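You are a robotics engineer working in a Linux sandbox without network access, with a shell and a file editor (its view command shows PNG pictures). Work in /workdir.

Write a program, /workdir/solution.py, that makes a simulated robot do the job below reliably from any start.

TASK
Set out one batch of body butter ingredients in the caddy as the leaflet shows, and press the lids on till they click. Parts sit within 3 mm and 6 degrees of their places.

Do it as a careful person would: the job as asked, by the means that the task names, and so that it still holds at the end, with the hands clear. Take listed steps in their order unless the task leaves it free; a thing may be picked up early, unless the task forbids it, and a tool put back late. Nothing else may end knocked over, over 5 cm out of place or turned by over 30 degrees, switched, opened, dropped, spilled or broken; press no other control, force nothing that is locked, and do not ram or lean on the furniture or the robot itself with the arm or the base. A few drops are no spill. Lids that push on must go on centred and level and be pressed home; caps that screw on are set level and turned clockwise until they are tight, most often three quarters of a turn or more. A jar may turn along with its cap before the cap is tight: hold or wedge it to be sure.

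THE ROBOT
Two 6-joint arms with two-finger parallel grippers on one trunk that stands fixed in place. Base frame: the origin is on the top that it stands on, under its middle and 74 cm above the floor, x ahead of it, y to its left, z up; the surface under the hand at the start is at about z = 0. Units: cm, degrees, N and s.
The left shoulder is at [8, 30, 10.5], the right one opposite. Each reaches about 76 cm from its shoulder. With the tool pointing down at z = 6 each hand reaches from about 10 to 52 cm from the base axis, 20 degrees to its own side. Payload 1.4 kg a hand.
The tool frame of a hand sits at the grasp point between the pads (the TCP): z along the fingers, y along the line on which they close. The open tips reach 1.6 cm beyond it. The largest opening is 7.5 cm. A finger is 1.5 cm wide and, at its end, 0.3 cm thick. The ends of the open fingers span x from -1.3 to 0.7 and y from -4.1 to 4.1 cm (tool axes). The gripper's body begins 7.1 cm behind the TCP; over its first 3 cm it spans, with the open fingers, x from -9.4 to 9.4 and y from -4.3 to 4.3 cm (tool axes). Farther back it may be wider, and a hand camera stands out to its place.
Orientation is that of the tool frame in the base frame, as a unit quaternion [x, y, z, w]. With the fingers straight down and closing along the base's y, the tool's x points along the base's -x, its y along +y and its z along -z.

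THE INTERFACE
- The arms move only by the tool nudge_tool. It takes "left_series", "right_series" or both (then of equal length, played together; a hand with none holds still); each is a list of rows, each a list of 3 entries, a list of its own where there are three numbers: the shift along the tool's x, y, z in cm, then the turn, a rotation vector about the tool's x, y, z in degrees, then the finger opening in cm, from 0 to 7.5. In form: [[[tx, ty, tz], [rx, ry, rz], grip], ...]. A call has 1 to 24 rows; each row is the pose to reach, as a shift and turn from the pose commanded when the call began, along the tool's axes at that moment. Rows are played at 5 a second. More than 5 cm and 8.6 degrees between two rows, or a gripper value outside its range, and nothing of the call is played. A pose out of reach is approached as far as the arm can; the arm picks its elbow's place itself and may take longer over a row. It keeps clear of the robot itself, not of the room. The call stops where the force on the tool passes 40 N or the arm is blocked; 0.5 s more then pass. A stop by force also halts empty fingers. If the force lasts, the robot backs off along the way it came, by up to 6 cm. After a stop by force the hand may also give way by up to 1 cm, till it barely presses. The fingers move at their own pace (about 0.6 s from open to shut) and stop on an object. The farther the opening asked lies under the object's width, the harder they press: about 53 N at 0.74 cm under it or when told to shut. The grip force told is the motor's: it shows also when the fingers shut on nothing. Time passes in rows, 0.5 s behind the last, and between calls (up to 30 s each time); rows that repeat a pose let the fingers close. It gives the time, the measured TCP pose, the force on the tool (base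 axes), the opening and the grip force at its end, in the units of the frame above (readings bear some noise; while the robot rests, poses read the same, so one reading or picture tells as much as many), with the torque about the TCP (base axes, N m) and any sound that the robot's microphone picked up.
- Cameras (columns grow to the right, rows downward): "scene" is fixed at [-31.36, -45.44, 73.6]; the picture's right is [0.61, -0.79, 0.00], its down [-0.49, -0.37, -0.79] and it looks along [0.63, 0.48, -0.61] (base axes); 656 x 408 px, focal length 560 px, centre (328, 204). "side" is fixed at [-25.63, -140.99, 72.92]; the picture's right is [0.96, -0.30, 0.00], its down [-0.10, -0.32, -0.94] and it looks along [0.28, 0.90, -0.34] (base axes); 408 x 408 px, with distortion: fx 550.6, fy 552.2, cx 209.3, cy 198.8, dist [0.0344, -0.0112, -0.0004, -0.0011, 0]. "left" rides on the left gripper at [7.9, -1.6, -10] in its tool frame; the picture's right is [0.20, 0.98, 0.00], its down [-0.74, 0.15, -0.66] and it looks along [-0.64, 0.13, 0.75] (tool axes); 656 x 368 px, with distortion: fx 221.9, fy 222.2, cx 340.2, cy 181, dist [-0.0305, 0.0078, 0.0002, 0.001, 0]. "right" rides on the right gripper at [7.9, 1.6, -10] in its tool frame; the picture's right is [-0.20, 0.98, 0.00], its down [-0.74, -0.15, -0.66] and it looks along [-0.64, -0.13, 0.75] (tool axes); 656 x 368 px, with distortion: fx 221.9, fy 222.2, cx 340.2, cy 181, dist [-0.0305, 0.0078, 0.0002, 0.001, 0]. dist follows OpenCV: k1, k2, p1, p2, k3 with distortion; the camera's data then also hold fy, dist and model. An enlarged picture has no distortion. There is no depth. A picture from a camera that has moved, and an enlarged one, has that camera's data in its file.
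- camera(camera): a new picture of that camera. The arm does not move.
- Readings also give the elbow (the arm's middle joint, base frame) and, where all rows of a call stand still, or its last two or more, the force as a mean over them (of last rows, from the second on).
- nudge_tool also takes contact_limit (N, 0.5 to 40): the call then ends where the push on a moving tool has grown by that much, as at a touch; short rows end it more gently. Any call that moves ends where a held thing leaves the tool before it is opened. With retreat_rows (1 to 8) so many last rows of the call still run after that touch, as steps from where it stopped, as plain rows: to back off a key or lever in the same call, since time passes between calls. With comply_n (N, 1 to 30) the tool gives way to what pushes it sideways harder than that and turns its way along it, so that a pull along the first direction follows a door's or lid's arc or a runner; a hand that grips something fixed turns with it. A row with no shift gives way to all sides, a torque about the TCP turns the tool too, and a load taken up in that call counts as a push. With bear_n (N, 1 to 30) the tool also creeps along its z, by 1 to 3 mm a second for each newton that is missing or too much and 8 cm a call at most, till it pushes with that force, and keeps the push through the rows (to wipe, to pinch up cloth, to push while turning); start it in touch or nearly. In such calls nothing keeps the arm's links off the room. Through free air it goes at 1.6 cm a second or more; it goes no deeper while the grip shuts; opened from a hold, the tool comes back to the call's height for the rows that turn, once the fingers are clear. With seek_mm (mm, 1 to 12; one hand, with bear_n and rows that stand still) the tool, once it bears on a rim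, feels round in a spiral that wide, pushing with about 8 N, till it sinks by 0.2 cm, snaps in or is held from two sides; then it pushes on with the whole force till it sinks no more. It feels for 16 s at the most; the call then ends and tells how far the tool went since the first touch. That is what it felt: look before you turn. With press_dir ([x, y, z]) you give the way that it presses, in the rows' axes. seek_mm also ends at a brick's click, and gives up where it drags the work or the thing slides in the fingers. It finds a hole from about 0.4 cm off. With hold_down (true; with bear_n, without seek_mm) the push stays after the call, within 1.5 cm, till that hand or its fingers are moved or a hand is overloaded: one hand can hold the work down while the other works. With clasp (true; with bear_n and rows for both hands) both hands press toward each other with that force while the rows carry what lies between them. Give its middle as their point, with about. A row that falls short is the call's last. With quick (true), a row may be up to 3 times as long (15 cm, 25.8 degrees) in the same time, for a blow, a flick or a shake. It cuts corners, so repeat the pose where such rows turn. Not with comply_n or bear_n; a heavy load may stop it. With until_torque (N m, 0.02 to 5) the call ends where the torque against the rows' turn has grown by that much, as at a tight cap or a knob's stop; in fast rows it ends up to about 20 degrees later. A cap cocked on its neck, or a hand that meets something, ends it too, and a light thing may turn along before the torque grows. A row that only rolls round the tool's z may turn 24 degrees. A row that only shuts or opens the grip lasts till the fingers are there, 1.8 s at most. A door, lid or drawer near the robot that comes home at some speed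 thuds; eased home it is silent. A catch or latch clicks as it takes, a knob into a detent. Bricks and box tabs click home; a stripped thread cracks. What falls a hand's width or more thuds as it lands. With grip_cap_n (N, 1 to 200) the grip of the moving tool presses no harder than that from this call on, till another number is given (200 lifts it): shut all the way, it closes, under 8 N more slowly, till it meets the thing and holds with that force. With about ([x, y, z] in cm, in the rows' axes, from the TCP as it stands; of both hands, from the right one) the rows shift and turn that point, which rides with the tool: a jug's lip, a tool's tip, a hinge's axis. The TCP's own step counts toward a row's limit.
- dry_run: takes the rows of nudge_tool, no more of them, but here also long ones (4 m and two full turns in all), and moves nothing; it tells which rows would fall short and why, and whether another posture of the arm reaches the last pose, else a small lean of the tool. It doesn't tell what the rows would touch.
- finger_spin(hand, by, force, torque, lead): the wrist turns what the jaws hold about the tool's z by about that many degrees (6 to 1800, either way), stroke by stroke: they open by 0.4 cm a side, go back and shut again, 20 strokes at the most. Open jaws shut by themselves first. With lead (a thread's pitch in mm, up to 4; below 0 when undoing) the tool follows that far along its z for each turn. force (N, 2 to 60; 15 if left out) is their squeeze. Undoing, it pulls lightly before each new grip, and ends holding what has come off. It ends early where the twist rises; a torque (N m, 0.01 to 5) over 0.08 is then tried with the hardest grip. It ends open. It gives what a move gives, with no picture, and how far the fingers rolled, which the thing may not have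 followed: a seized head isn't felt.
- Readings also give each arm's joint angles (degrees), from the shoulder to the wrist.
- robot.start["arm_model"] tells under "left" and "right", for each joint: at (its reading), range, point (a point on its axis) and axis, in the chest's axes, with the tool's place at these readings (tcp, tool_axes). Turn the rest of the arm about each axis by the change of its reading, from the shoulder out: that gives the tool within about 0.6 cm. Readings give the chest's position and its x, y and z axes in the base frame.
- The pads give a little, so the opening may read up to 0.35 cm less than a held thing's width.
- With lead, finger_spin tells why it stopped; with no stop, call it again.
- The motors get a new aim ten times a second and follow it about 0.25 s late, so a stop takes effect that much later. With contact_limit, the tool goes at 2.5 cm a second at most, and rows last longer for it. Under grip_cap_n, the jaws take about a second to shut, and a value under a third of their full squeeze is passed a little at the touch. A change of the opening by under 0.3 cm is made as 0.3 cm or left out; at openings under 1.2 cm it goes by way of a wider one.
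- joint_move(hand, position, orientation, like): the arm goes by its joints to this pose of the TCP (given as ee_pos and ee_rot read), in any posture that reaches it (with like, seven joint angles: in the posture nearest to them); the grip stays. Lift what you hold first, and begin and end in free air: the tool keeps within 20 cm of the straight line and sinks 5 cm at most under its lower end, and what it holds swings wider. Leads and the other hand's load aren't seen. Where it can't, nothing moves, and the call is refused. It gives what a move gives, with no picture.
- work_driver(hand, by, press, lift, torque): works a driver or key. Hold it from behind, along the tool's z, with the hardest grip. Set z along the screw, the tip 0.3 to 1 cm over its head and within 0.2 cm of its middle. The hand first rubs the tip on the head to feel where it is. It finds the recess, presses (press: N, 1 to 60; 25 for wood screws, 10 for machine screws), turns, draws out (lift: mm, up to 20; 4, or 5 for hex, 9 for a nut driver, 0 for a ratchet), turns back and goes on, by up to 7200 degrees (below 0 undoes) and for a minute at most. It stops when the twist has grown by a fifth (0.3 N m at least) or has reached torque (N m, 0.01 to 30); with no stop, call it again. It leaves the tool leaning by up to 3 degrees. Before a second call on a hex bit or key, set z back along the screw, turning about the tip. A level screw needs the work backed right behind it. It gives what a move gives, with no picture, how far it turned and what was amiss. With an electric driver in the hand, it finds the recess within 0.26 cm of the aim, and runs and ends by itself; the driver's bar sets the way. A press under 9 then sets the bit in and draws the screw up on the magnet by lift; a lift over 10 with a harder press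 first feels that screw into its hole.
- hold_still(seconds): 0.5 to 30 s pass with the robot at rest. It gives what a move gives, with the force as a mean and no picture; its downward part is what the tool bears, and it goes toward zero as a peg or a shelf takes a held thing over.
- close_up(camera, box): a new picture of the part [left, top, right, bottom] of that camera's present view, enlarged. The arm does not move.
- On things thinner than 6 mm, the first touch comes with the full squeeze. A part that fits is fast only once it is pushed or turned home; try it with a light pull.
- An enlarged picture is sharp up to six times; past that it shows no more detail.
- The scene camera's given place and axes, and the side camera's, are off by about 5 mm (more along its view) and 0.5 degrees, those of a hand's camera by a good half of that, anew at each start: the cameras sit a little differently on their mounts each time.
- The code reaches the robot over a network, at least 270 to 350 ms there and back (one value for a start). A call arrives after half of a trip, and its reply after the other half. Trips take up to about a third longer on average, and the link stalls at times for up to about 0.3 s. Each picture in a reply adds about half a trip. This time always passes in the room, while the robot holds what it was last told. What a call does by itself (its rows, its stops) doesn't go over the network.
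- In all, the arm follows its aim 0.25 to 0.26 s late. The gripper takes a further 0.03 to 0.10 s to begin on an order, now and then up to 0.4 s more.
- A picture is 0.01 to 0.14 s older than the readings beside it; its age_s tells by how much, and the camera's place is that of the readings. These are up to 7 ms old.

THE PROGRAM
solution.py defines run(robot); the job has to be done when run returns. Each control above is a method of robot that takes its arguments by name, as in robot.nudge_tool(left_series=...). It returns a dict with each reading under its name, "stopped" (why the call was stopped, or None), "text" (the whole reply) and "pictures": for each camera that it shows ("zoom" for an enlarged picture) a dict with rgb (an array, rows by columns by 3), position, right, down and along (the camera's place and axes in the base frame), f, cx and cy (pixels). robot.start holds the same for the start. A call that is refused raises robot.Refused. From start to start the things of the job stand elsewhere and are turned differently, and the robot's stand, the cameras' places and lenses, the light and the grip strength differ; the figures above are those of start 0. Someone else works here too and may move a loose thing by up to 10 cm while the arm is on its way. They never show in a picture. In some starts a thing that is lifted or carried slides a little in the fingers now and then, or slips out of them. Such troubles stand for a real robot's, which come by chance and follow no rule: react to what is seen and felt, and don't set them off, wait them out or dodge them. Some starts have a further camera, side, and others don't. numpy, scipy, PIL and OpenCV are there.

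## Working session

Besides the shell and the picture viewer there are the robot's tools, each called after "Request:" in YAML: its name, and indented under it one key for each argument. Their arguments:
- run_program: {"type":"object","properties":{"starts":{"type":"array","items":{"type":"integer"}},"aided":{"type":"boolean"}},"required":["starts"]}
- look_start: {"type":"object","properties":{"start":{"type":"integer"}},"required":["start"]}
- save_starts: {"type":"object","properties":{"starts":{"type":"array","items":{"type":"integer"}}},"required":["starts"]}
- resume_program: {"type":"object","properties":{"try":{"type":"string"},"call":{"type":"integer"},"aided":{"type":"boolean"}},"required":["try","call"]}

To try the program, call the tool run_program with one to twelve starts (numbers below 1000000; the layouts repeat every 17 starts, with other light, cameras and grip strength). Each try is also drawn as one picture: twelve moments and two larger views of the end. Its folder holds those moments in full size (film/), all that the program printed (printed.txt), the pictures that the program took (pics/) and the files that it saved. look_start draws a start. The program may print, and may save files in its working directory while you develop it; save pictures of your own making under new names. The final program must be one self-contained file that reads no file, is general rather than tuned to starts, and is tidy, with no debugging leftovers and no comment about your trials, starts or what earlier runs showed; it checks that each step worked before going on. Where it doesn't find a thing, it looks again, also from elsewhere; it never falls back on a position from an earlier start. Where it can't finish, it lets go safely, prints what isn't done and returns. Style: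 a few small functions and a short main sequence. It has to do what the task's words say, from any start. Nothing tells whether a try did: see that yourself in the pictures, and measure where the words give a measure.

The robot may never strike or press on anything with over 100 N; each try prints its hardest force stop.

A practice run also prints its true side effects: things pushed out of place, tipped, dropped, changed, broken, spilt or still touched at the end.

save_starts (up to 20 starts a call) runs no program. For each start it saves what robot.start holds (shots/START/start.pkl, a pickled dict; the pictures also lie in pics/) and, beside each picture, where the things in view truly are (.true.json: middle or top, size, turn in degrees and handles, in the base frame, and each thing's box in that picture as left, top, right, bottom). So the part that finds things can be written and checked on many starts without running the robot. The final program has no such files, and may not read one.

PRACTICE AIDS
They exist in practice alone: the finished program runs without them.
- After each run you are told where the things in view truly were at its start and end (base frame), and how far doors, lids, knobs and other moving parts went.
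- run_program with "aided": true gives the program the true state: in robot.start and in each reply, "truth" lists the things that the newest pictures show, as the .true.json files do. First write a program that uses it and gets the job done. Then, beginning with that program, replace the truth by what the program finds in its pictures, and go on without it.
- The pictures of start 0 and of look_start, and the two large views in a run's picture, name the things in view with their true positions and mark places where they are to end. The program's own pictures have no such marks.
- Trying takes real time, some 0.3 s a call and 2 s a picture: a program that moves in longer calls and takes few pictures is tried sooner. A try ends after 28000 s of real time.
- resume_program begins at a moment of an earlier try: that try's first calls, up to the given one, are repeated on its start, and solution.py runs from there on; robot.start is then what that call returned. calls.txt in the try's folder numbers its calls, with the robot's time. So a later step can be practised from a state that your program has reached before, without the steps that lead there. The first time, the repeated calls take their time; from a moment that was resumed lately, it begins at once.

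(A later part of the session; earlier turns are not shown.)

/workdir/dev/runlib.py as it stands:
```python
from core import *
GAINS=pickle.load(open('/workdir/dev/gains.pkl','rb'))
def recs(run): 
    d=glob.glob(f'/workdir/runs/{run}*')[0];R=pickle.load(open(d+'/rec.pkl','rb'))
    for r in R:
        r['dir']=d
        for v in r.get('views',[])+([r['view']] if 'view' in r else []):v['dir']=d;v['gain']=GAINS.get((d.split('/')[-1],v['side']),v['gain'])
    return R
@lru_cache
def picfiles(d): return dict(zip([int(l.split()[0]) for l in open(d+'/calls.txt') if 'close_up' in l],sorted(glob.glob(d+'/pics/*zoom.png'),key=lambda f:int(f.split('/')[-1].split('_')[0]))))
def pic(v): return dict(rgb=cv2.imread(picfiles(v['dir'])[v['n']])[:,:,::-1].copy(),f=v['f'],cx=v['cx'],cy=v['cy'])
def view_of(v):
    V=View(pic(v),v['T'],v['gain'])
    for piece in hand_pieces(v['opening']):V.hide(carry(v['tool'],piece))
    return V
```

Request:
run_program:
  starts: [312,313,314,315,316,317,318,319,320,321,322,323]

```text
start 312: the program ran to its end; ended at 1122 s after 671 calls; force stops 0; side effects: none; picture: runs/025_start312/film.png
truly, at the start (base frame, cm): ingredient caddy middle [35.6, -1.0, 2.3], turned -90.0 degrees; small glass pot middle [45.6, -18.2, 2.9], turned 90.0 degrees; small glass pot middle [33.6, -18.5, 2.9], turned 176.0 degrees; small glass pot middle [24.1, -22.9, 2.9], turned 127.0 degrees; beeswax disc middle [29.1, 19.0, 1.8], turned -90.0 degrees; shea butter disc middle [46.4, 3.6, 1.8], turned 174.0 degrees; shea butter disc middle [29.1, 31.0, 1.8], turned 8.0 degrees; coconut oil disc middle [8.4, 15.3, 0.8], turned 86.0 degrees; coconut oil disc middle [31.3, 25.1, 1.8], turned -53.0 degrees; lavender vial middle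 [10.8, -13.6, 1.5], turned 89.0 degrees; tea tree vial middle [22.0, -12.9, 4.5], turned 39.0 degrees; pot lid middle [46.3, -34.5, 1.4], turned 43.0 degrees; pot lid middle [32.6, -26.4, 1.7], turned 12.0 degrees; pot lid middle [16.5, -33.7, 1.3], turned -150.0 degrees; cocoa butter disc middle [44.1, 26.5, 1.8], turned -90.0 degrees; cocoa butter disc middle [36.6, 19.0, 1.8], turned -90.0 degrees
truly, at the end (base frame, cm): ingredient caddy middle [35.6, -1.0, 2.3], turned -90.0 degrees; small glass pot middle [39.3, 7.1, 4.1], turned 125.0 degrees; small glass pot middle [39.2, -0.9, 4.1], turned -165.0 degrees; small glass pot middle [39.2, -9.1, 4.1], turned 148.0 degrees; beeswax disc middle [39.4, 7.0, 3.4], turned -104.0 degrees; shea butter disc middle [39.1, -0.9, 4.9], turned 173.0 degrees; shea butter disc middle [39.3, -0.8, 3.4], turned -50.0 degrees; coconut oil disc middle [39.2, -9.1, 3.4], turned 16.0 degrees; coconut oil disc middle [39.2, -9.1, 4.9], turned -93.0 degrees; lavender vial middle [31.3, 8.5, 5.7], turned -99.0 degrees; tea tree vial middle [31.5, -10.5, 5.7], turned 29.0 degrees; pot lid middle [39.3, 7.1, 5.8], turned 157.0 degrees; pot lid middle [39.2, -0.9, 5.8], turned 62.0 degrees; pot lid middle [39.2, -9.1, 5.8], turned -169.0 degrees; cocoa butter disc middle [36.6, 19.0, 1.8], turned -90.0 degrees; cocoa butter disc middle [44.1, 26.5, 1.8], turned -90.0 degrees
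The batch is set out and the lids have clicked.

start 313: the program ran to its end; ended at 1128 s after 639 calls; force stops 0; side effects: none; picture: runs/025_start313/film.png
truly, at the start (base frame, cm): ingredient caddy middle [35.6, 9.0, 2.3], turned -90.0 degrees; small glass pot middle [41.9, -12.1, 2.9], turned 79.0 degrees; small glass pot middle [33.6, -10.5, 2.9], turned -90.0 degrees; small glass pot middle [15.1, -22.0, 2.5], turned -166.0 degrees; beeswax disc middle [29.1, 29.0, 1.8], turned -90.0 degrees; shea butter disc middle [44.1, 29.0, 1.8], turned -90.0 degrees; shea butter disc middle [28.6, 38.6, 1.8], turned 88.0 degrees; coconut oil disc middle [23.7, 24.9, 1.8], turned 18.0 degrees; coconut oil disc middle [36.9, 40.7, 1.8], turned -130.0 degrees; lavender vial middle [21.7, 12.7, 4.5], turned 104.0 degrees; tea tree vial middle [11.0, -1.8, 3.5], turned 59.0 degrees; pot lid middle [49.0, -20.2, 1.5], turned 30.0 degrees; pot lid middle [40.9, -23.0, 1.7], turned 174.0 degrees; pot lid middle [23.8, -9.0, 1.7], turned 10.0 degrees; cocoa butter disc middle [36.6, 29.0, 1.8], turned -90.0 degrees; cocoa butter disc middle [44.1, 36.5, 1.8], turned -90.0 degrees
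truly, at the end (base frame, cm): ingredient caddy middle [35.6, 9.0, 2.3], turned -90.0 degrees; small glass pot middle [39.2, 9.0, 4.1], turned 119.0 degrees; small glass pot middle [39.2, 17.1, 4.1], turned -70.0 degrees; small glass pot middle [39.3, 0.7, 4.1], turned -28.0 degrees; beeswax disc middle [39.2, 17.2, 3.4], turned -141.0 degrees; shea butter disc middle [39.1, 9.0, 4.9], turned -130.0 degrees; shea butter disc middle [39.2, 9.0, 3.4], turned 27.0 degrees; coconut oil disc middle [39.3, 0.8, 4.9], turned -61.0 degrees; coconut oil disc middle [39.3, 0.8, 3.4], turned 161.0 degrees; lavender vial middle [31.4, 18.5, 5.7], turned 174.0 degrees; tea tree vial middle [31.3, -0.5, 5.7], turned 19.0 degrees; pot lid middle [39.2, 9.0, 5.8], turned 77.0 degrees; pot lid middle [39.3, 0.7, 5.8], turned -156.0 degrees; pot lid middle [39.2, 17.1, 5.8], turned 61.0 degrees; cocoa butter disc middle [36.6, 29.0, 1.8], turned -90.0 degrees; clove vial middle [21.6, 17.5, 4.5], turned -90.0 degrees
Looking again, as the beeswax is not where it was.
The batch is set out and the lids have clicked.

start 314: the program ran to its end; ended at 1058 s after 627 calls; force stops 0; side effects: none; picture: runs/025_start314/film.png
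truly, at the start (base frame, cm): ingredient caddy middle [35.6, -1.0, 2.3], turned -90.0 degrees; small glass pot middle [41.9, -18.9, 2.9], turned -156.0 degrees; small glass pot middle [32.0, -18.5, 2.9], turned -18.0 degrees; small glass pot middle [24.0, -25.0, 2.9], turned -94.0 degrees; beeswax disc middle [29.1, 19.0, 1.8], turned -90.0 degrees; shea butter disc middle [44.7, 17.2, 1.8], turned -40.0 degrees; shea butter disc middle [29.1, 26.5, 1.8], turned -90.0 degrees; coconut oil disc middle [20.0, 19.5, 1.8], turned 24.0 degrees; coconut oil disc middle [36.6, 31.3, 1.8], turned -93.0 degrees; lavender vial middle [10.9, -14.9, 3.5], turned -106.0 degrees; tea tree vial middle [9.9, -5.1, 3.5], turned 95.0 degrees; pot lid middle [47.3, -29.8, 1.7], turned -84.0 degrees; pot lid middle [38.6, -28.8, 1.7], turned 55.0 degrees; pot lid middle [16.7, -33.0, 1.4], turned 135.0 degrees; cocoa butter disc middle [44.1, 26.5, 1.8], turned -90.0 degrees; cocoa butter disc middle [36.6, 19.0, 1.8], turned -90.0 degrees
truly, at the end (base frame, cm): ingredient caddy middle [35.6, -1.0, 2.3], turned -90.0 degrees; small glass pot middle [39.3, -9.2, 4.1], turned -147.0 degrees; small glass pot middle [39.3, 7.2, 4.1], turned 23.0 degrees; small glass pot middle [39.3, -1.1, 4.1], turned -35.0 degrees; beeswax disc middle [39.2, 7.3, 3.4], turned -74.0 degrees; shea butter disc middle [39.2, -1.1, 4.9], turned -79.0 degrees; shea butter disc middle [39.3, -1.0, 3.4], turned -140.0 degrees; coconut oil disc middle [39.2, -9.3, 3.4], turned -17.0 degrees; coconut oil disc middle [39.3, -9.0, 4.9], turned -146.0 degrees; lavender vial middle [31.3, 8.4, 5.7], turned -56.0 degrees; tea tree vial middle [31.3, -10.6, 5.7], turned 46.0 degrees; pot lid middle [39.3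, 7.2, 5.8], turned -24.0 degrees; pot lid middle [39.3, -1.1, 5.8], turned 104.0 degrees; pot lid middle [39.3, -9.2, 5.8], turned 106.0 degrees; cocoa butter disc middle [36.6, 19.0, 1.8], turned -90.0 degrees; cocoa butter disc middle [44.1, 26.5, 1.8], turned -90.0 degrees
The batch is set out and the lids have clicked.

start 315: the program ran to its end; ended at 1086 s after 662 calls; force stops 0; side effects: none; picture: runs/025_start315/film.png
truly, at the start (base frame, cm): ingredient caddy middle [35.6, -1.0, 2.3], turned -90.0 degrees; small glass pot middle [42.5, -22.3, 2.9], turned -179.0 degrees; small glass pot middle [33.0, -18.6, 2.9], turned -171.0 degrees; small glass pot middle [17.0, -22.0, 3.0], turned -62.0 degrees; beeswax disc middle [34.3, 33.1, 1.4], turned 53.0 degrees; shea butter disc middle [46.2, 11.3, 1.8], turned 174.0 degrees; shea butter disc middle [28.8, 21.1, 1.8], turned 3.0 degrees; coconut oil disc middle [22.2, 14.9, 1.8], turned 127.0 degrees; coconut oil disc middle [33.5, 26.4, 1.8], turned 92.0 degrees; lavender vial middle [24.6, -15.2, 4.5], turned 162.0 degrees; tea tree vial middle [22.2, -5.4, 4.5], turned 67.0 degrees; pot lid middle [49.1, -30.8, 1.5], turned -48.0 degrees; pot lid middle [33.6, -26.7, 1.7], turned 91.0 degrees; pot lid middle [19.2, -33.6, 1.7], turned -158.0 degrees; cocoa butter disc middle [44.1, 26.5, 1.8], turned -90.0 degrees; cocoa butter disc middle [36.6, 19.0, 1.8], turned -90.0 degrees
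truly, at the end (base frame, cm): ingredient caddy middle [35.6, -1.0, 2.3], turned -90.0 degrees; small glass pot middle [39.3, -9.2, 4.1], turned -169.0 degrees; small glass pot middle [39.4, -1.0, 4.1], turned -143.0 degrees; small glass pot middle [39.3, 7.2, 4.1], turned -41.0 degrees; beeswax disc middle [39.4, 7.3, 3.4], turned -44.0 degrees; shea butter disc middle [39.2, -0.9, 4.9], turned 131.0 degrees; shea butter disc middle [39.3, -1.0, 3.4], turned -6.0 degrees; coconut oil disc middle [39.3, -9.2, 3.4], turned 86.0 degrees; coconut oil disc middle [39.3, -9.0, 4.9], turned 52.0 degrees; lavender vial middle [31.4, 8.4, 5.7], turned -169.0 degrees; tea tree vial middle [31.3, -10.5, 5.7], turned 35.0 degrees; pot lid middle [39.3, 7.2, 5.8], turned 25.0 degrees; pot lid middle [39.4, -1.0, 5.8], turned 141.0 degrees; pot lid middle [39.3, -9.2, 5.8], turned -97.0 degrees; cocoa butter disc middle [36.6, 19.0, 1.8], turned -90.0 degrees; cocoa butter disc middle [44.1, 26.5, 1.8], turned -90.0 degrees
The batch is set out and the lids have clicked.

start 316: the program ran to its end; ended at 1078 s after 631 calls; force stops 0; side effects: none; picture: runs/025_start316/film.png
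truly, at the start (base frame, cm): ingredient caddy middle [35.6, 4.0, 2.3], turned -90.0 degrees; small glass pot middle [42.6, -15.5, 2.9], turned -90.0 degrees; small glass pot middle [31.9, -14.0, 2.9], turned -50.0 degrees; small glass pot middle [25.3, -26.1, 2.9], turned 104.0 degrees; beeswax disc middle [29.1, 24.0, 1.8], turned -90.0 degrees; shea butter disc middle [44.1, 24.0, 1.8], turned -90.0 degrees; shea butter disc middle [29.3, 35.9, 1.8], turned -152.0 degrees; coconut oil disc middle [12.7, 24.1, 0.8], turned -95.0 degrees; coconut oil disc middle [38.8, 36.2, 1.8], turned 178.0 degrees; lavender vial middle [7.8, -4.6, 3.5], turned -118.0 degrees; tea tree vial middle [22.6, -9.7, 4.5], turned 103.0 degrees; pot lid middle [40.7, -29.5, 1.5], turned 6.0 degrees; pot lid middle [33.6, -24.3, 1.7], turned -90.0 degrees; pot lid middle [15.8, -27.4, 1.3], turned 31.0 degrees; cocoa butter disc middle [44.1, 31.5, 1.8], turned -90.0 degrees; cocoa butter disc middle [36.6, 24.0, 1.8], turned -90.0 degrees
truly, at the end (base frame, cm): ingredient caddy middle [35.6, 4.0, 2.3], turned -90.0 degrees; small glass pot middle [39.3, 3.9, 4.1], turned -50.0 degrees; small glass pot middle [39.3, 12.1, 4.1], turned -20.0 degrees; small glass pot middle [39.2, -4.1, 4.1], turned 145.0 degrees; beeswax disc middle [39.3, 12.0, 3.4], turned -81.0 degrees; shea butter disc middle [39.2, 3.9, 4.9], turned -129.0 degrees; shea butter disc middle [39.3, 3.9, 3.4], turned 156.0 degrees; coconut oil disc middle [39.2, -4.0, 4.9], turned 113.0 degrees; coconut oil disc middle [39.3, -4.0, 3.4], turned 139.0 degrees; lavender vial middle [31.3, 13.5, 5.7], turned -68.0 degrees; tea tree vial middle [31.4, -5.4, 5.7], turned 83.0 degrees; pot lid middle [39.3, 12.1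, 5.8], turned 126.0 degrees; pot lid middle [39.3, 3.9, 5.8], turned -30.0 degrees; pot lid middle [39.2, -4.1, 5.8], turned -12.0 degrees; cocoa butter disc middle [36.6, 24.0, 1.8], turned -90.0 degrees; guest towel middle [29.6, -45.3, 1.9], its own corners [[24.1, -34.3, 0.3], [22.4, -48.2, 1.9], [18.6, -56.2, 0.7], [31.5, -35.6, 5.0]], 32% lying open
Looking again, as the beeswax is not where it was.
The batch is set out and the lids have clicked.

start 317: the program ran to its end; ended at 1014 s after 601 calls; force stops 0; side effects: none; picture: runs/025_start317/film.png
truly, at the start (base frame, cm): ingredient caddy middle [35.6, -1.0, 2.3], turned -90.0 degrees; small glass pot middle [42.6, -20.5, 2.9], turned -90.0 degrees; small glass pot middle [34.7, -20.3, 2.9], turned 83.0 degrees; small glass pot middle [24.6, -20.5, 2.9], turned -90.0 degrees; beeswax disc middle [29.1, 19.0, 1.8], turned -90.0 degrees; shea butter disc middle [44.1, 19.0, 1.8], turned -90.0 degrees; shea butter disc middle [28.5, 28.3, 1.8], turned -59.0 degrees; coconut oil disc middle [8.6, 11.2, 0.8], turned -126.0 degrees; coconut oil disc middle [37.6, 33.1, 1.4], turned -68.0 degrees; lavender vial middle [10.8, -8.5, 3.5], turned 71.0 degrees; tea tree vial middle [19.9, -11.0, 4.5], turned -59.0 degrees; pot lid middle [48.2, -31.9, 1.5], turned -161.0 degrees; pot lid middle [33.6, -29.3, 1.7], turned -90.0 degrees; pot lid middle [22.7, -32.1, 1.7], turned 0.0 degrees; cocoa butter disc middle [44.1, 26.5, 1.8], turned -90.0 degrees; cocoa butter disc middle [36.6, 19.0, 1.8], turned -90.0 degrees
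truly, at the end (base frame, cm): ingredient caddy middle [35.6, -1.0, 2.3], turned -90.0 degrees; small glass pot middle [39.3, -0.9, 4.1], turned -50.0 degrees; small glass pot middle [39.3, 7.2, 4.1], turned 112.0 degrees; small glass pot middle [39.2, -9.1, 4.1], turned -79.0 degrees; beeswax disc middle [39.3, 7.1, 3.4], turned -115.0 degrees; shea butter disc middle [39.2, -0.8, 4.9], turned -108.0 degrees; shea butter disc middle [39.3, -0.9, 3.4], turned -109.0 degrees; coconut oil disc middle [39.1, -9.0, 3.4], turned 174.0 degrees; coconut oil disc middle [39.1, -8.9, 4.9], turned 166.0 degrees; lavender vial middle [31.4, 8.6, 5.7], turned 117.0 degrees; tea tree vial middle [31.5, -10.6, 5.7], turned -79.0 degrees; pot lid middle [39.3, 7.2, 5.8], turned -83.0 degrees; pot lid middle [39.3, -0.9, 5.8], turned -32.0 degrees; pot lid middle [39.2, -9.1, 5.8], turned 89.0 degrees; cocoa butter disc middle [36.6, 19.0, 1.8], turned -90.0 degrees; cocoa butter disc middle [44.1, 26.5, 1.8], turned -90.0 degrees
Looking again, as the arm was stopped on its way.
The batch is set out and the lids have clicked.

start 318: the program ran to its end; ended at 1171 s after 687 calls; force stops 0; side effects: none; picture: runs/025_start318/film.png
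truly, at the start (base frame, cm): ingredient caddy middle [33.5, 7.4, 2.3], turned 92.0 degrees; small glass pot middle [43.3, -10.8, 2.9], turned 33.0 degrees; small glass pot middle [34.5, -14.6, 2.9], turned -52.0 degrees; small glass pot middle [20.3, -13.7, 3.0], turned -8.0 degrees; beeswax disc middle [29.1, 24.0, 1.8], turned -90.0 degrees; shea butter disc middle [44.8, 25.7, 1.8], turned -96.0 degrees; shea butter disc middle [29.1, 36.8, 1.8], turned 165.0 degrees; coconut oil disc middle [24.1, 25.8, 1.8], turned -96.0 degrees; coconut oil disc middle [36.6, 31.5, 1.8], turned -90.0 degrees; lavender vial middle [6.2, -7.5, 3.5], turned 0.0 degrees; tea tree vial middle [21.6, 4.0, 4.5], turned -90.0 degrees; pot lid middle [46.6, -26.0, 1.7], turned 38.0 degrees; pot lid middle [34.8, -28.9, 1.7], turned -176.0 degrees; pot lid middle [26.6, -22.5, 1.7], turned -81.0 degrees; cocoa butter disc middle [44.1, 31.5, 1.8], turned -90.0 degrees; cocoa butter disc middle [36.6, 24.0, 1.8], turned -90.0 degrees
truly, at the end (base frame, cm): ingredient caddy middle [33.5, 7.4, 2.3], turned 92.0 degrees; small glass pot middle [29.8, 7.3, 4.1], turned 74.0 degrees; small glass pot middle [30.2, -0.8, 4.1], turned -20.0 degrees; small glass pot middle [29.6, 15.4, 4.1], turned 48.0 degrees; beeswax disc middle [30.2, -0.8, 3.4], turned -148.0 degrees; shea butter disc middle [29.9, 7.4, 4.9], turned -95.0 degrees; shea butter disc middle [29.8, 7.3, 3.4], turned 97.0 degrees; coconut oil disc middle [29.6, 15.4, 3.4], turned -134.0 degrees; coconut oil disc middle [29.6, 15.5, 4.9], turned -125.0 degrees; lavender vial middle [38.0, -2.0, 5.7], turned -88.0 degrees; tea tree vial middle [37.4, 17.0, 5.7], turned -47.0 degrees; pot lid middle [29.6, 15.4, 5.8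], turned 89.0 degrees; pot lid middle [30.2, -0.8, 5.8], turned -104.0 degrees; pot lid middle [29.8, 7.3, 5.8], turned -29.0 degrees; cocoa butter disc middle [36.6, 24.0, 1.8], turned -90.0 degrees; guest towel middle [29.6, -45.3, 1.9], its own corners [[24.0, -34.4, 0.3], [22.4, -48.2, 1.9], [18.6, -56.2, 0.7], [31.4, -35.6, 5.0]], 33% lying open
Looking again, as the pot is not in the hand.
The batch is set out and the lids have clicked.

start 319: the program ran to its end; ended at 1363 s after 731 calls; force stops 0; side effects: none; picture: runs/025_start319/film.png
truly, at the start (base frame, cm): ingredient caddy middle [33.3, 1.4, 2.3], turned -89.0 degrees; small glass pot middle [43.8, -15.9, 2.9], turned -68.0 degrees; small glass pot middle [33.6, -20.5, 2.9], turned -90.0 degrees; beeswax disc middle [40.6, 32.6, 1.5], turned -55.0 degrees; shea butter disc middle [44.1, 19.0, 1.8], turned -90.0 degrees; shea butter disc middle [29.1, 26.5, 1.8], turned -90.0 degrees; coconut oil disc middle [10.9, 10.9, 0.8], turned -107.0 degrees; coconut oil disc middle [32.4, 32.8, 1.5], turned -86.0 degrees; lavender vial middle [13.1, -13.6, 3.5], turned -37.0 degrees; tea tree vial middle [20.1, -8.6, 4.5], turned -24.0 degrees; pot lid middle [40.5, -29.7, 1.7], turned 5.0 degrees; pot lid middle [32.5, -28.6, 1.7], turned -125.0 degrees; pot lid middle [16.8, -35.0, 1.2], turned 103.0 degrees; cocoa butter disc middle [44.1, 26.5, 1.8], turned -90.0 degrees; cocoa butter disc middle [36.6, 19.0, 1.8], turned -90.0 degrees; guest towel middle [29.6, -50.3, 1.9], its own corners [[24.0, -39.4, 0.3], [22.4, -53.2, 1.9], [18.6, -61.2, 0.7], [31.4, -40.6, 5.0]], 33% lying open
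truly, at the end (base frame, cm): ingredient caddy middle [33.3, 1.4, 2.3], turned -89.0 degrees; small glass pot middle [36.9, 1.4, 4.1], turned -29.0 degrees; small glass pot middle [36.8, 9.5, 4.1], turned -61.0 degrees; small glass pot middle [37.1, -6.7, 4.1], turned -117.0 degrees; beeswax disc middle [36.8, 9.4, 3.4], turned -136.0 degrees; shea butter disc middle [36.8, 1.4, 4.9], turned -140.0 degrees; shea butter disc middle [37.0, 1.4, 3.4], turned -129.0 degrees; coconut oil disc middle [37.0, -6.7, 3.4], turned -149.0 degrees; coconut oil disc middle [37.1, -6.6, 4.9], turned 153.0 degrees; lavender vial middle [29.0, 10.9, 5.7], turned 14.0 degrees; tea tree vial middle [29.2, -8.3, 5.7], turned 42.0 degrees; pot lid middle [36.8, 9.5, 5.8], turned 74.0 degrees; pot lid middle [37.0, 1.4, 5.8], turned -63.0 degrees; pot lid middle [37.1, -6.7, 5.8], turned 5.0 degrees; cocoa butter disc middle [36.6, 19.0, 1.8], turned -90.0 degrees; cocoa butter disc middle [44.1, 26.5, 1.8], turned -90.0 degrees
Looking again, as the arm was stopped on its way.
Looking again, as the arm was stopped on its way.
The batch is set out and the lids have clicked.

start 320: the program ran to its end; ended at 1100 s after 654 calls; force stops 0; side effects: none; picture: runs/025_start320/film.png
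truly, at the start (base frame, cm): ingredient caddy middle [35.6, 9.0, 2.3], turned -90.0 degrees; small glass pot middle [42.6, -10.5, 2.9], turned -90.0 degrees; small glass pot middle [31.5, -8.3, 2.9], turned -22.0 degrees; small glass pot middle [17.1, -23.9, 3.0], turned 11.0 degrees; beeswax disc middle [29.1, 29.0, 1.8], turned -90.0 degrees; shea butter disc middle [44.1, 29.0, 1.8], turned -90.0 degrees; shea butter disc middle [30.5, 38.6, 1.8], turned 103.0 degrees; coconut oil disc middle [15.5, 24.1, 1.4], turned -63.0 degrees; coconut oil disc middle [42.1, 42.9, 1.4], turned 75.0 degrees; lavender vial middle [23.5, 3.6, 4.5], turned -65.0 degrees; tea tree vial middle [21.6, 9.0, 4.5], turned -90.0 degrees; pot lid middle [47.4, -21.2, 1.7], turned 59.0 degrees; pot lid middle [34.9, -24.5, 1.5], turned -178.0 degrees; pot lid middle [19.5, -9.2, 1.7], turned -60.0 degrees; cocoa butter disc middle [36.6, 29.0, 1.8], turned -90.0 degrees; cocoa butter disc middle [44.1, 36.5, 1.8], turned -90.0 degrees
truly, at the end (base frame, cm): ingredient caddy middle [35.6, 9.0, 2.3], turned -90.0 degrees; small glass pot middle [39.3, 0.9, 4.1], turned -82.0 degrees; small glass pot middle [39.2, 17.1, 4.1], turned -2.0 degrees; small glass pot middle [39.3, 9.0, 4.1], turned 32.0 degrees; beeswax disc middle [39.1, 17.0, 3.4], turned -162.0 degrees; shea butter disc middle [39.2, 9.0, 4.9], turned -130.0 degrees; shea butter disc middle [39.4, 8.9, 3.4], turned 53.0 degrees; coconut oil disc middle [39.4, 1.0, 4.9], turned 137.0 degrees; coconut oil disc middle [39.2, 0.9, 3.4], turned -46.0 degrees; lavender vial middle [31.4, 18.5, 5.7], turned -15.0 degrees; tea tree vial middle [31.3, -0.5, 5.7], turned -81.0 degrees; pot lid middle [39.3, 0.9, 5.9],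 turned 87.0 degrees; pot lid middle [39.3, 9.0, 5.8], turned -67.0 degrees; pot lid middle [39.2, 17.1, 5.8], turned 1.0 degrees; cocoa butter disc middle [36.6, 29.0, 1.8], turned -90.0 degrees; guest towel middle [29.6, -40.3, 1.9], its own corners [[24.0, -29.4, 0.3], [22.4, -43.2, 1.9], [18.6, -51.2, 0.7], [31.4, -30.6, 5.0]], 33% lying open
Looking again, as the beeswax is not where it was.
The batch is set out and the lids have clicked.

start 321: the program ran to its end; ended at 1283 s after 757 calls; force stops 0; side effects: none; picture: runs/025_start321/film.png
truly, at the start (base frame, cm): ingredient caddy middle [35.6, 9.0, 2.3], turned -90.0 degrees; small glass pot middle [42.5, -9.4, 2.9], turned 39.0 degrees; small glass pot middle [33.6, -10.5, 2.9], turned -90.0 degrees; small glass pot middle [10.4, -8.1, 1.9], turned -176.0 degrees; beeswax disc middle [29.1, 29.0, 1.8], turned -90.0 degrees; shea butter disc middle [43.9, 27.5, 1.8], turned -102.0 degrees; shea butter disc middle [43.0, 43.0, 1.4], turned -103.0 degrees; coconut oil disc middle [16.0, 30.0, 1.5], turned 89.0 degrees; coconut oil disc middle [29.5, 37.8, 1.8], turned -2.0 degrees; lavender vial middle [20.8, -3.6, 4.5], turned -70.0 degrees; tea tree vial middle [21.6, 7.4, 4.5], turned -22.0 degrees; pot lid middle [48.4, -23.8, 1.3], turned -5.0 degrees; pot lid middle [40.5, -18.3, 1.7], turned -108.0 degrees; pot lid middle [28.5, -21.4, 1.7], turned 105.0 degrees; cocoa butter disc middle [36.6, 29.0, 1.8], turned -90.0 degrees; cocoa butter disc middle [44.1, 36.5, 1.8], turned -90.0 degrees
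truly, at the end (base frame, cm): ingredient caddy middle [35.6, 9.0, 2.3], turned -90.0 degrees; small glass pot middle [39.3, 0.7, 4.1], turned 49.0 degrees; small glass pot middle [39.2, 9.0, 4.1], turned -70.0 degrees; small glass pot middle [39.2, 17.2, 4.1], turned -108.0 degrees; beeswax disc middle [39.2, 17.1, 3.4], turned -111.0 degrees; shea butter disc middle [39.3, 8.9, 3.4], turned -133.0 degrees; shea butter disc middle [39.1, 8.9, 4.9], turned 140.0 degrees; coconut oil disc middle [39.3, 0.8, 4.9], turned 99.0 degrees; coconut oil disc middle [39.2, 0.8, 3.4], turned -72.0 degrees; lavender vial middle [31.3, 18.5, 5.7], turned -9.0 degrees; tea tree vial middle [31.3, -0.6, 5.7], turned -23.0 degrees; pot lid middle [39.2, 9.0, 5.8], turned 84.0 degrees; pot lid middle [39.3, 0.7, 5.9], turned -78.0 degrees; pot lid middle [39.2, 17.2, 5.8], turned 136.0 degrees; cocoa butter disc middle [36.6, 29.0, 1.8], turned -90.0 degrees; clove vial middle [21.6, 17.5, 4.5], turned -90.0 degrees
The batch is set out and the lids have clicked.

start 322: the program ran to its end; ended at 1059 s after 656 calls; force stops 0; side effects: none; picture: runs/025_start322/film.png
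truly, at the start (base frame, cm): ingredient caddy middle [35.6, 29.0, 2.3], turned -90.0 degrees; small glass pot middle [44.8, 8.3, 2.9], turned -160.0 degrees; small glass pot middle [33.6, 9.5, 2.9], turned -90.0 degrees; small glass pot middle [14.7, 12.8, 2.5], turned 130.0 degrees; beeswax disc middle [29.1, 49.0, 1.8], turned -90.0 degrees; shea butter disc middle [42.8, 49.8, 1.8], turned 13.0 degrees; shea butter disc middle [38.8, 59.8, 1.8], turned -161.0 degrees; coconut oil disc middle [10.5, 48.9, 0.8], turned 97.0 degrees; lavender vial middle [21.4, 17.2, 4.5], turned -105.0 degrees; tea tree vial middle [12.0, 20.6, 3.5], turned 146.0 degrees; pot lid middle [48.4, -3.0, 1.3], turned -161.0 degrees; pot lid middle [33.6, 0.7, 1.7], turned -90.0 degrees; pot lid middle [17.7, -2.7, 1.5], turned -79.0 degrees; green prep board middle [32.6, 29.0, 0.5], turned -90.0 degrees; guest towel middle [29.6, -20.3, 1.9], its own corners [[24.0, -9.4, 0.3], [22.4, -23.2, 1.9], [18.6, -31.2, 0.7], [31.4, -10.6, 5.0]], 33% lying open; recipe leaflet middle [60.1, 29.2, 13.3], turned -91.0 degrees
truly, at the end (base frame, cm): ingredient caddy middle [35.6, 29.0, 2.3], turned -90.0 degrees; small glass pot middle [39.2, 20.7, 4.1], turned -150.0 degrees; small glass pot middle [39.2, 37.3, 4.1], turned -31.0 degrees; small glass pot middle [39.3, 29.0, 4.1], turned 167.0 degrees; beeswax disc middle [39.1, 37.4, 3.4], turned -104.0 degrees; shea butter disc middle [39.3, 29.2, 3.4], turned -46.0 degrees; shea butter disc middle [39.2, 29.1, 4.9], turned -171.0 degrees; coconut oil disc middle [39.1, 20.7, 3.4], turned -15.0 degrees; lavender vial middle [31.4, 38.4, 5.7], turned -55.0 degrees; tea tree vial middle [31.5, 19.6, 5.7], turned 76.0 degrees; pot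 lid middle [39.3, 29.0, 5.8], turned -119.0 degrees; pot lid middle [39.2, 20.7, 5.8], turned -69.0 degrees; pot lid middle [39.2, 37.3, 5.8], turned 40.0 degrees; clove vial middle [21.6, 37.5, 4.5], turned -90.0 degrees; green prep board middle [32.6, 29.0, 0.5], turned -90.0 degrees; guest towel middle [29.6, -20.3, 1.9], its own corners [[24.0, -9.4, 0.3], [22.4, -23.2, 1.9], [18.6, -31.2, 0.7], [31.4, -10.6, 5.0]], 33% lying open
truly, parts that move: sampler box right side turns from 90 (shut) to 0 (open) degrees: 0 at the start, 0 to 0 on the way, 0 at the end
Looking again, as the pot is not where it was.
The batch is set out and the lids have clicked.

start 323: the program ran to its end; ended at 904 s after 566 calls; force stops 0; side effects: none; picture: runs/025_start323/film.png
truly, at the start (base frame, cm): ingredient caddy middle [35.6, 19.0, 2.3], turned -90.0 degrees; small glass pot middle [45.2, -1.4, 2.9], turned -88.0 degrees; small glass pot middle [33.6, -0.5, 2.9], turned -90.0 degrees; small glass pot middle [9.7, -8.3, 1.9], turned -28.0 degrees; beeswax disc middle [38.1, 45.8, 1.8], turned 1.0 degrees; shea butter disc middle [44.1, 39.0, 1.8], turned -90.0 degrees; shea butter disc middle [28.9, 51.3, 1.8], turned -21.0 degrees; coconut oil disc middle [16.8, 41.8, 1.8], turned 47.0 degrees; coconut oil disc middle [31.9, 44.5, 1.8], turned -113.0 degrees; lavender vial middle [18.4, 5.9, 4.5], turned -25.0 degrees; tea tree vial middle [24.7, 19.4, 4.5], turned -176.0 degrees; pot lid middle [43.6, -13.9, 1.7], turned -103.0 degrees; pot lid middle [33.6, -9.3, 1.7], turned -90.0 degrees; pot lid middle [25.5, -0.5, 1.7], turned -29.0 degrees; cocoa butter disc middle [36.6, 39.0, 1.8], turned -90.0 degrees; guest towel middle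 [29.6, -30.3, 1.9], its own corners [[24.0, -19.4, 0.3], [22.4, -33.2, 1.9], [18.6, -41.2, 0.7], [31.4, -20.6, 5.0]], 33% lying open
truly, at the end (base frame, cm): ingredient caddy middle [35.6, 19.0, 2.3], turned -90.0 degrees; small glass pot middle [39.3, 10.8, 4.1], turned -69.0 degrees; small glass pot middle [39.2, 19.1, 4.1], turned -44.0 degrees; small glass pot middle [39.3, 27.3, 4.1], turned 53.0 degrees; beeswax disc middle [39.2, 27.3, 3.4], turned -30.0 degrees; shea butter disc middle [39.2, 19.1, 3.4], turned -119.0 degrees; shea butter disc middle [39.3, 19.1, 4.9], turned -54.0 degrees; coconut oil disc middle [39.2, 10.8, 4.9], turned -52.0 degrees; coconut oil disc middle [39.3, 10.7, 3.4], turned -174.0 degrees; lavender vial middle [31.4, 28.5, 5.7], turned 24.0 degrees; tea tree vial middle [31.3, 9.5, 5.7], turned -156.0 degrees; pot lid middle [39.3, 10.8, 5.8], turned -74.0 degrees; pot lid middle [39.2, 19.1, 5.8], turned -70.0 degrees; pot lid middle [39.3, 27.3, 5.8], turned 51.0 degrees; clove vial middle [21.6, 27.5, 4.5], turned -90.0 degrees; guest towel middle [29.6, -30.3, 1.9], its own corners [[24.0, -19.4, 0.3], [22.4, -33.2, 1.9], [18.6, -41.2, 0.7], [31.4, -20.6, 5.0]], 33% lying open
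The batch is set out and the lids have clicked.
```

```bash
cd /workdir; md5sum solution.py dev/old/solution_025.py; ls runs/025_start322; ls runs/025_start322/film | head -30; ls runs/025_start322/pics | wc -l; head -c 1500 runs/025_start317/calls.txt; echo; for s in 312 313 314 315 316 317 318 319 320 321 322 323; do echo "== $s"; cat runs/025_start$s/printed.txt | tail -5; done; cat dev/ev.py
```

```text
544639da7aecdc549912d0fb53b0833f  solution.py
544639da7aecdc549912d0fb53b0833f  dev/old/solution_025.py
calls.txt
film
film.png
pics
printed.txt
solution.py
00_0s.png
01_44s.png
02_99s.png
03_127s.png
04_181s.png
05_255s.png
06_356s.png
07_488s.png
08_676s.png
09_789s.png
10_924s.png
11_1059s.png
456
1 1.5 s nudge_tool
2 1.8 s close_up
3 4.1 s nudge_tool
4 4.4 s close_up
5 7.2 s nudge_tool
6 7.5 s close_up
7 10.0 s nudge_tool
8 10.3 s close_up
9 12.5 s nudge_tool
10 12.8 s close_up
11 16.7 s nudge_tool
12 17.0 s close_up
13 21.6 s nudge_tool
14 25.8 s nudge_tool
15 26.1 s close_up
16 30.4 s nudge_tool
17 30.7 s close_up
18 36.1 s nudge_tool
19 37.7 s nudge_tool
20 38.0 s close_up
21 40.3 s nudge_tool
22 40.6 s close_up
23 43.4 s nudge_tool
24 43.6 s close_up
25 46.2 s nudge_tool
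26 46.5 s close_up
27 48.9 s nudge_tool
28 49.1 s close_up
29 53.1 s nudge_tool
30 53.4 s close_up
31 58.0 s nudge_tool
32 62.1 s nudge_tool
33 62.4 s close_up
34 66.8 s nudge_tool
35 67.1 s close_up
36 72.5 s nudge_tool
37 91.5 s nudge_tool
38 91.8 s close_up
39 93.3 s nudge_tool
40 95.9 s nudge_tool
41 96.2 s close_up
42 97.7 s nudge_tool
43 99.5 s nudge_tool
44 101.5 s nudge_tool
45 103.7 s nudge_tool
46 105.3 s nudge_tool
47 105.6 s close_up
48 108.4 s nudge_tool
49 108.7 s close_up
50 109.1 s close_up
51 110.7 s nudge_tool
52 114.7 s nudge_tool
53 115.0 s close_up
54 115.5 s close_up
55 117.0 s nudge_tool
56 118.8 s nudge_tool
57 120.6 s nudge_tool
58 122.4 s nudge_tool
59 124.8 s nudge_tool
60 126.6 s nudge_tool
61 128.2 s nudge_tool
62 128.5 s close_up
63 129.0 s close_up
64 132.1 s nudge_tool
65 132.4 s close_up
66 134.1 s nudge_tool
67 137.2 s nudge_tool
68 137.5 s close_up
69 139.0 s nudge_tool
70 140.8 s nudge_tool
71 142.8 s nudge_tool
72 144.8 s nudge_tool
73 146.2 s nudge_tool
74 146
== 312
The batch is set out and the lids have clicked.
== 313
Looking again, as the beeswax is not where it was.
The batch is set out and the lids have clicked.
== 314
The batch is set out and the lids have clicked.
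== 315
The batch is set out and the lids have clicked.
== 316
Looking again, as the beeswax is not where it was.
The batch is set out and the lids have clicked.
== 317
Looking again, as the arm was stopped on its way.
The batch is set out and the lids have clicked.
== 318
Looking again, as the pot is not in the hand.
The batch is set out and the lids have clicked.
== 319
Looking again, as the arm was stopped on its way.
Looking again, as the arm was stopped on its way.
The batch is set out and the lids have clicked.
== 320
Looking again, as the beeswax is not where it was.
The batch is set out and the lids have clicked.
== 321
The batch is set out and the lids have clicked.
== 322
Looking again, as the pot is not where it was.
The batch is set out and the lids have clicked.
== 323
The batch is set out and the lids have clicked.
from runlib import *
import sys
N={'small glass pot':'pot','pot lid':'lid','beeswax disc':'beeswax','shea butter disc':'shea butter','coconut oil disc':'coconut oil','lavender vial':'lavender','tea tree vial':'tea tree'}
for d in sorted(sum((glob.glob(f'/workdir/runs/{a}*') for a in sys.argv[1:]),[])):
    L=open(d+'/log.txt').read();P=open(d+'/printed.txt').read().strip().split('\n')
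    out=f"{d.split('/')[-1]} L{int(d.split('start')[1])%17} {L.strip().split(chr(10))[-1][:40]} | {P[-1][:60]} | "+'; '.join(p[18:-1] for p in P[:-1])
    try: R=[r for r in pickle.load(open(d+'/rec.pkl','rb')) if r['what']=='end']
    except Exception: R=[]
    T={}
    for r in R:
        for t in r['truth']: T[(t['name'],tuple(np.round(t['centre'],0)))]=t
    T=list(T.values());C=[t for t in T if 'caddy' in t['name']]
    if C:
        c=C[0];best=None
        for yaw in (c['turn'] if 'turn' in c else c['yaw'])+np.array([0,90,180,270]):
            F=pose([*c['centre'][:2],3.5],turn(np.radians(yaw)*UP));bad=[]
            for g in sum(leaflet_steps(),[]):
                cand=[t for t in T if N.get(t['name'])==g.kind];p=carry(F,g.middle)
                t=min(cand,key=lambda t:np.linalg.norm(p-t['centre']),default=None)
                e=99 if t is None else np.linalg.norm(p-t['centre'])
                if e>(.45 if g.shape is DISC else .26) or t.get('tilt',0)>3: bad.append(f"{g.kind}@{g.middle[0]}:"+('unseen' if e>1.4 else f"{e:.2f}/{t.get('tilt')}"))
            if best is None or len(bad)<len(best): best=bad
        out+=f" | BAD {best}" if best else ' | all in place'
    print(out)
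```

View /workdir/runs/025_start322/film.png

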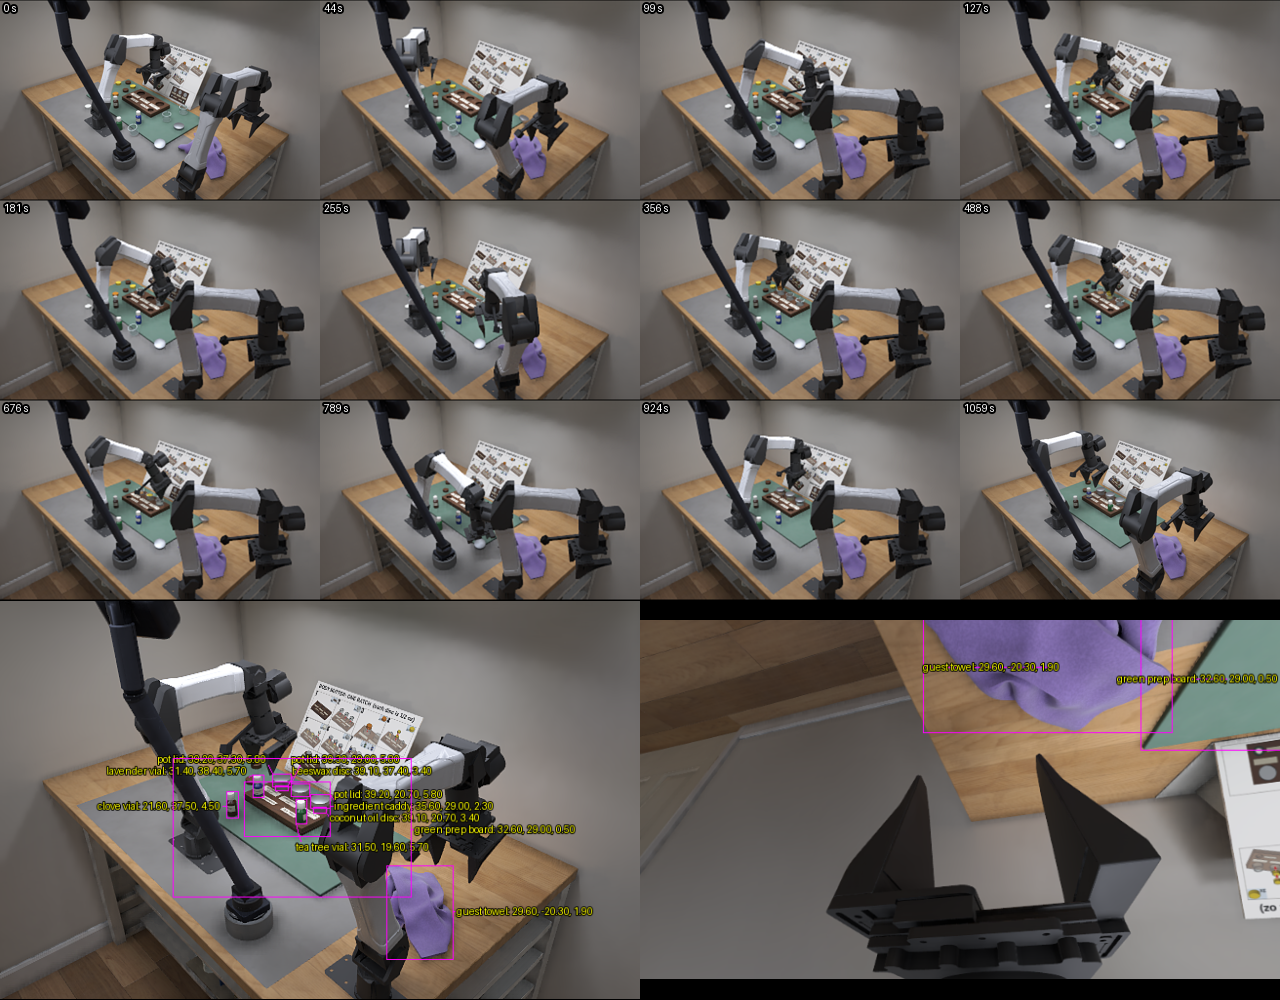

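```bash
cd /workdir/runs/025_start322; ls pics | grep png | tr '\n' ' ' | head -c 6000; echo; ls pics | grep -v png | head -3; cat pics/$(ls pics | grep json | sed -n 100p); echo; awk '$2>560 && $2<700' calls.txt | tr '\n' ';'
```

```text
000_left.png 000_right.png 000_scene.png 000_side.png 002_zoom.png 004_zoom.png 007_zoom.png 009_zoom.png 012_zoom.png 014_zoom.png 018_zoom.png 021_zoom.png 025_zoom.png 027_zoom.png 030_zoom.png 032_zoom.png 035_zoom.png 037_zoom.png 041_zoom.png 044_zoom.png 049_zoom.png 052_zoom.png 060_zoom.png 063_zoom.png 064_zoom.png 068_zoom.png 069_zoom.png 080_zoom.png 081_zoom.png 083_zoom.png 087_zoom.png 097_zoom.png 100_zoom.png 101_zoom.png 104_zoom.png 105_zoom.png 116_zoom.png 117_zoom.png 119_zoom.png 124_zoom.png 127_zoom.png 129_zoom.png 131_zoom.png 133_zoom.png 136_zoom.png 139_zoom.png 142_zoom.png 145_zoom.png 147_zoom.png 150_zoom.png 152_zoom.png 154_zoom.png 156_zoom.png 160_zoom.png 162_zoom.png 167_zoom.png 170_zoom.png 176_zoom.png 179_zoom.png 180_zoom.png 183_zoom.png 184_zoom.png 194_zoom.png 195_zoom.png 197_zoom.png 200_zoom.png 207_zoom.png 209_zoom.png 210_zoom.png 211_zoom.png 214_zoom.png 215_zoom.png 222_zoom.png 223_zoom.png 229_zoom.png 230_zoom.png 234_zoom.png 235_zoom.png 237_zoom.png 240_zoom.png 249_zoom.png 251_zoom.png 252_zoom.png 253_zoom.png 256_zoom.png 257_zoom.png 263_zoom.png 265_zoom.png 271_zoom.png 272_zoom.png 275_zoom.png 276_zoom.png 278_zoom.png 282_zoom.png 289_zoom.png 291_zoom.png 292_zoom.png 293_zoom.png 296_zoom.png 297_zoom.png 304_zoom.png 305_zoom.png 311_zoom.png 312_zoom.png 319_zoom.png 320_zoom.png 326_zoom.png 327_zoom.png 332_zoom.png 333_zoom.png 336_zoom.png 337_zoom.png 340_zoom.png 343_zoom.png 352_zoom.png 356_zoom.png 357_zoom.png 358_zoom.png 361_zoom.png 362_zoom.png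 368_zoom.png 369_zoom.png 375_zoom.png 376_zoom.png 383_zoom.png 384_zoom.png 390_zoom.png 391_zoom.png 397_zoom.png 398_zoom.png 401_zoom.png 402_zoom.png 405_zoom.png 408_zoom.png 415_zoom.png 417_zoom.png 418_zoom.png 419_zoom.png 422_zoom.png 423_zoom.png 430_zoom.png 431_zoom.png 437_zoom.png 438_zoom.png 443_zoom.png 444_zoom.png 450_zoom.png 451_zoom.png 458_zoom.png 459_zoom.png 462_zoom.png 463_zoom.png 465_zoom.png 468_zoom.png 475_zoom.png 477_zoom.png 479_zoom.png 480_zoom.png 483_zoom.png 484_zoom.png 490_zoom.png 491_zoom.png 500_zoom.png 501_zoom.png 504_zoom.png 518_zoom.png 519_zoom.png 522_zoom.png 525_zoom.png 534_zoom.png 537_zoom.png 538_zoom.png 539_zoom.png 542_zoom.png 543_zoom.png 552_zoom.png 553_zoom.png 556_zoom.png 568_zoom.png 569_zoom.png 571_zoom.png 574_zoom.png 582_zoom.png 585_zoom.png 586_zoom.png 587_zoom.png 590_zoom.png 591_zoom.png 597_zoom.png 598_zoom.png 599_zoom.png 602_zoom.png 603_zoom.png 612_zoom.png 613_zoom.png 616_zoom.png 628_zoom.png 629_zoom.png 631_zoom.png 634_zoom.png 641_zoom.png 643_zoom.png 644_zoom.png 647_zoom.png 648_zoom.png 656_zoom.png 657_zoom.png 659_zoom.png 662_zoom.png 668_zoom.png 670_zoom.png 671_zoom.png 674_zoom.png 675_zoom.png 678_zoom.png 679_zoom.png 689_zoom.png 690_zoom.png 692_zoom.png 693_zoom.png 695_zoom.png 696_zoom.png 698_zoom.png 699_zoom.png 701_zoom.png 702_zoom.png 704_zoom.png 705_zoom.png 
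000_left.json
000_right.json
000_scene.json
{"position": [28.19, 27.31, 15.85], "right": [-0.196, 0.9781, -0.0698], "down": [0.4852, 0.1586, 0.8599], "along": [0.8522, 0.1346, -0.5057], "f": 824.3, "cx": 325.2, "cy": 291.2, "age_s": 0.024}
326 560.2 s close_up;327 560.7 s close_up;328 562.1 s nudge_tool;329 564.0 s nudge_tool;330 565.8 s nudge_tool;331 567.6 s nudge_tool;332 569.4 s nudge_tool;333 569.7 s close_up;334 570.2 s close_up;335 571.6 s nudge_tool;336 573.5 s nudge_tool;337 575.3 s nudge_tool;338 577.1 s nudge_tool;339 578.9 s nudge_tool;340 579.2 s close_up;341 579.7 s close_up;342 581.1 s nudge_tool;343 583.0 s nudge_tool;344 584.8 s nudge_tool;345 586.6 s nudge_tool;346 588.4 s nudge_tool;347 588.7 s close_up;348 589.2 s close_up;349 590.6 s nudge_tool;350 592.4 s nudge_tool;351 594.2 s nudge_tool;352 596.1 s nudge_tool;353 597.9 s nudge_tool;354 598.2 s close_up;355 598.6 s close_up;356 600.3 s nudge_tool;357 601.9 s nudge_tool;358 602.2 s close_up;359 602.7 s close_up;360 608.0 s nudge_tool;361 608.2 s close_up;362 609.8 s nudge_tool;363 613.5 s nudge_tool;364 613.8 s close_up;365 615.3 s nudge_tool;366 617.1 s nudge_tool;367 618.9 s nudge_tool;368 621.1 s nudge_tool;369 624.0 s nudge_tool;370 625.5 s nudge_tool;371 625.8 s close_up;372 631.3 s nudge_tool;373 631.6 s close_up;374 632.0 s close_up;375 632.6 s close_up;376 634.3 s nudge_tool;377 637.3 s nudge_tool;378 637.6 s close_up;379 638.1 s close_up;380 639.6 s nudge_tool;381 641.4 s nudge_tool;382 643.2 s nudge_tool;383 645.0 s nudge_tool;384 646.8 s nudge_tool;385 647.1 s close_up;386 647.6 s close_up;387 649.1 s nudge_tool;388 650.9 s nudge_tool;389 652.7 s nudge_tool;390 654.5 s nudge_tool;391 656.3 s nudge_tool;392 656.6 s close_up;393 657.1 s close_up;394 658.6 s nudge_tool;395 660.4 s nudge_tool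;396 662.2 s nudge_tool;397 664.0 s nudge_tool;398 664.3 s close_up;399 664.8 s close_up;400 666.3 s nudge_tool;401 668.1 s nudge_tool;402 669.9 s nudge_tool;403 671.7 s nudge_tool;404 673.5 s nudge_tool;405 673.8 s close_up;406 674.3 s close_up;407 675.8 s nudge_tool;408 677.6 s nudge_tool;409 679.4 s nudge_tool;410 681.2 s nudge_tool;411 683.0 s nudge_tool;412 683.3 s close_up;413 683.8 s close_up;414 685.4 s nudge_tool;415 686.8 s nudge_tool;416 687.1 s close_up;417 687.6 s close_up;418 691.4 s nudge_tool;419 691.7 s close_up;420 693.2 s nudge_tool;421 696.9 s nudge_tool;422 697.2 s close_up;423 698.7 s nudge_tool;
```

```bash
cd /workdir/runs/025_start322; python - <<'E'
from PIL import Image, ImageDraw
ns=[343,356,357,358,398,402,408,418,419,423,451,459,463,490,491,699]
W=Image.new('RGB',(1600,1200))
for i,n in enumerate(ns):
    im=Image.open(f'pics/{n:03d}_zoom.png').convert('RGB'); im.thumbnail((400,300)); W.paste(im,(i%4*400,i//4*300)); ImageDraw.Draw(W).text((i%4*400+4,i//4*300+4),str(n),fill=(255,0,0))
W.save('/workdir/v/c322.png')
E
```

```text
(no output)
```

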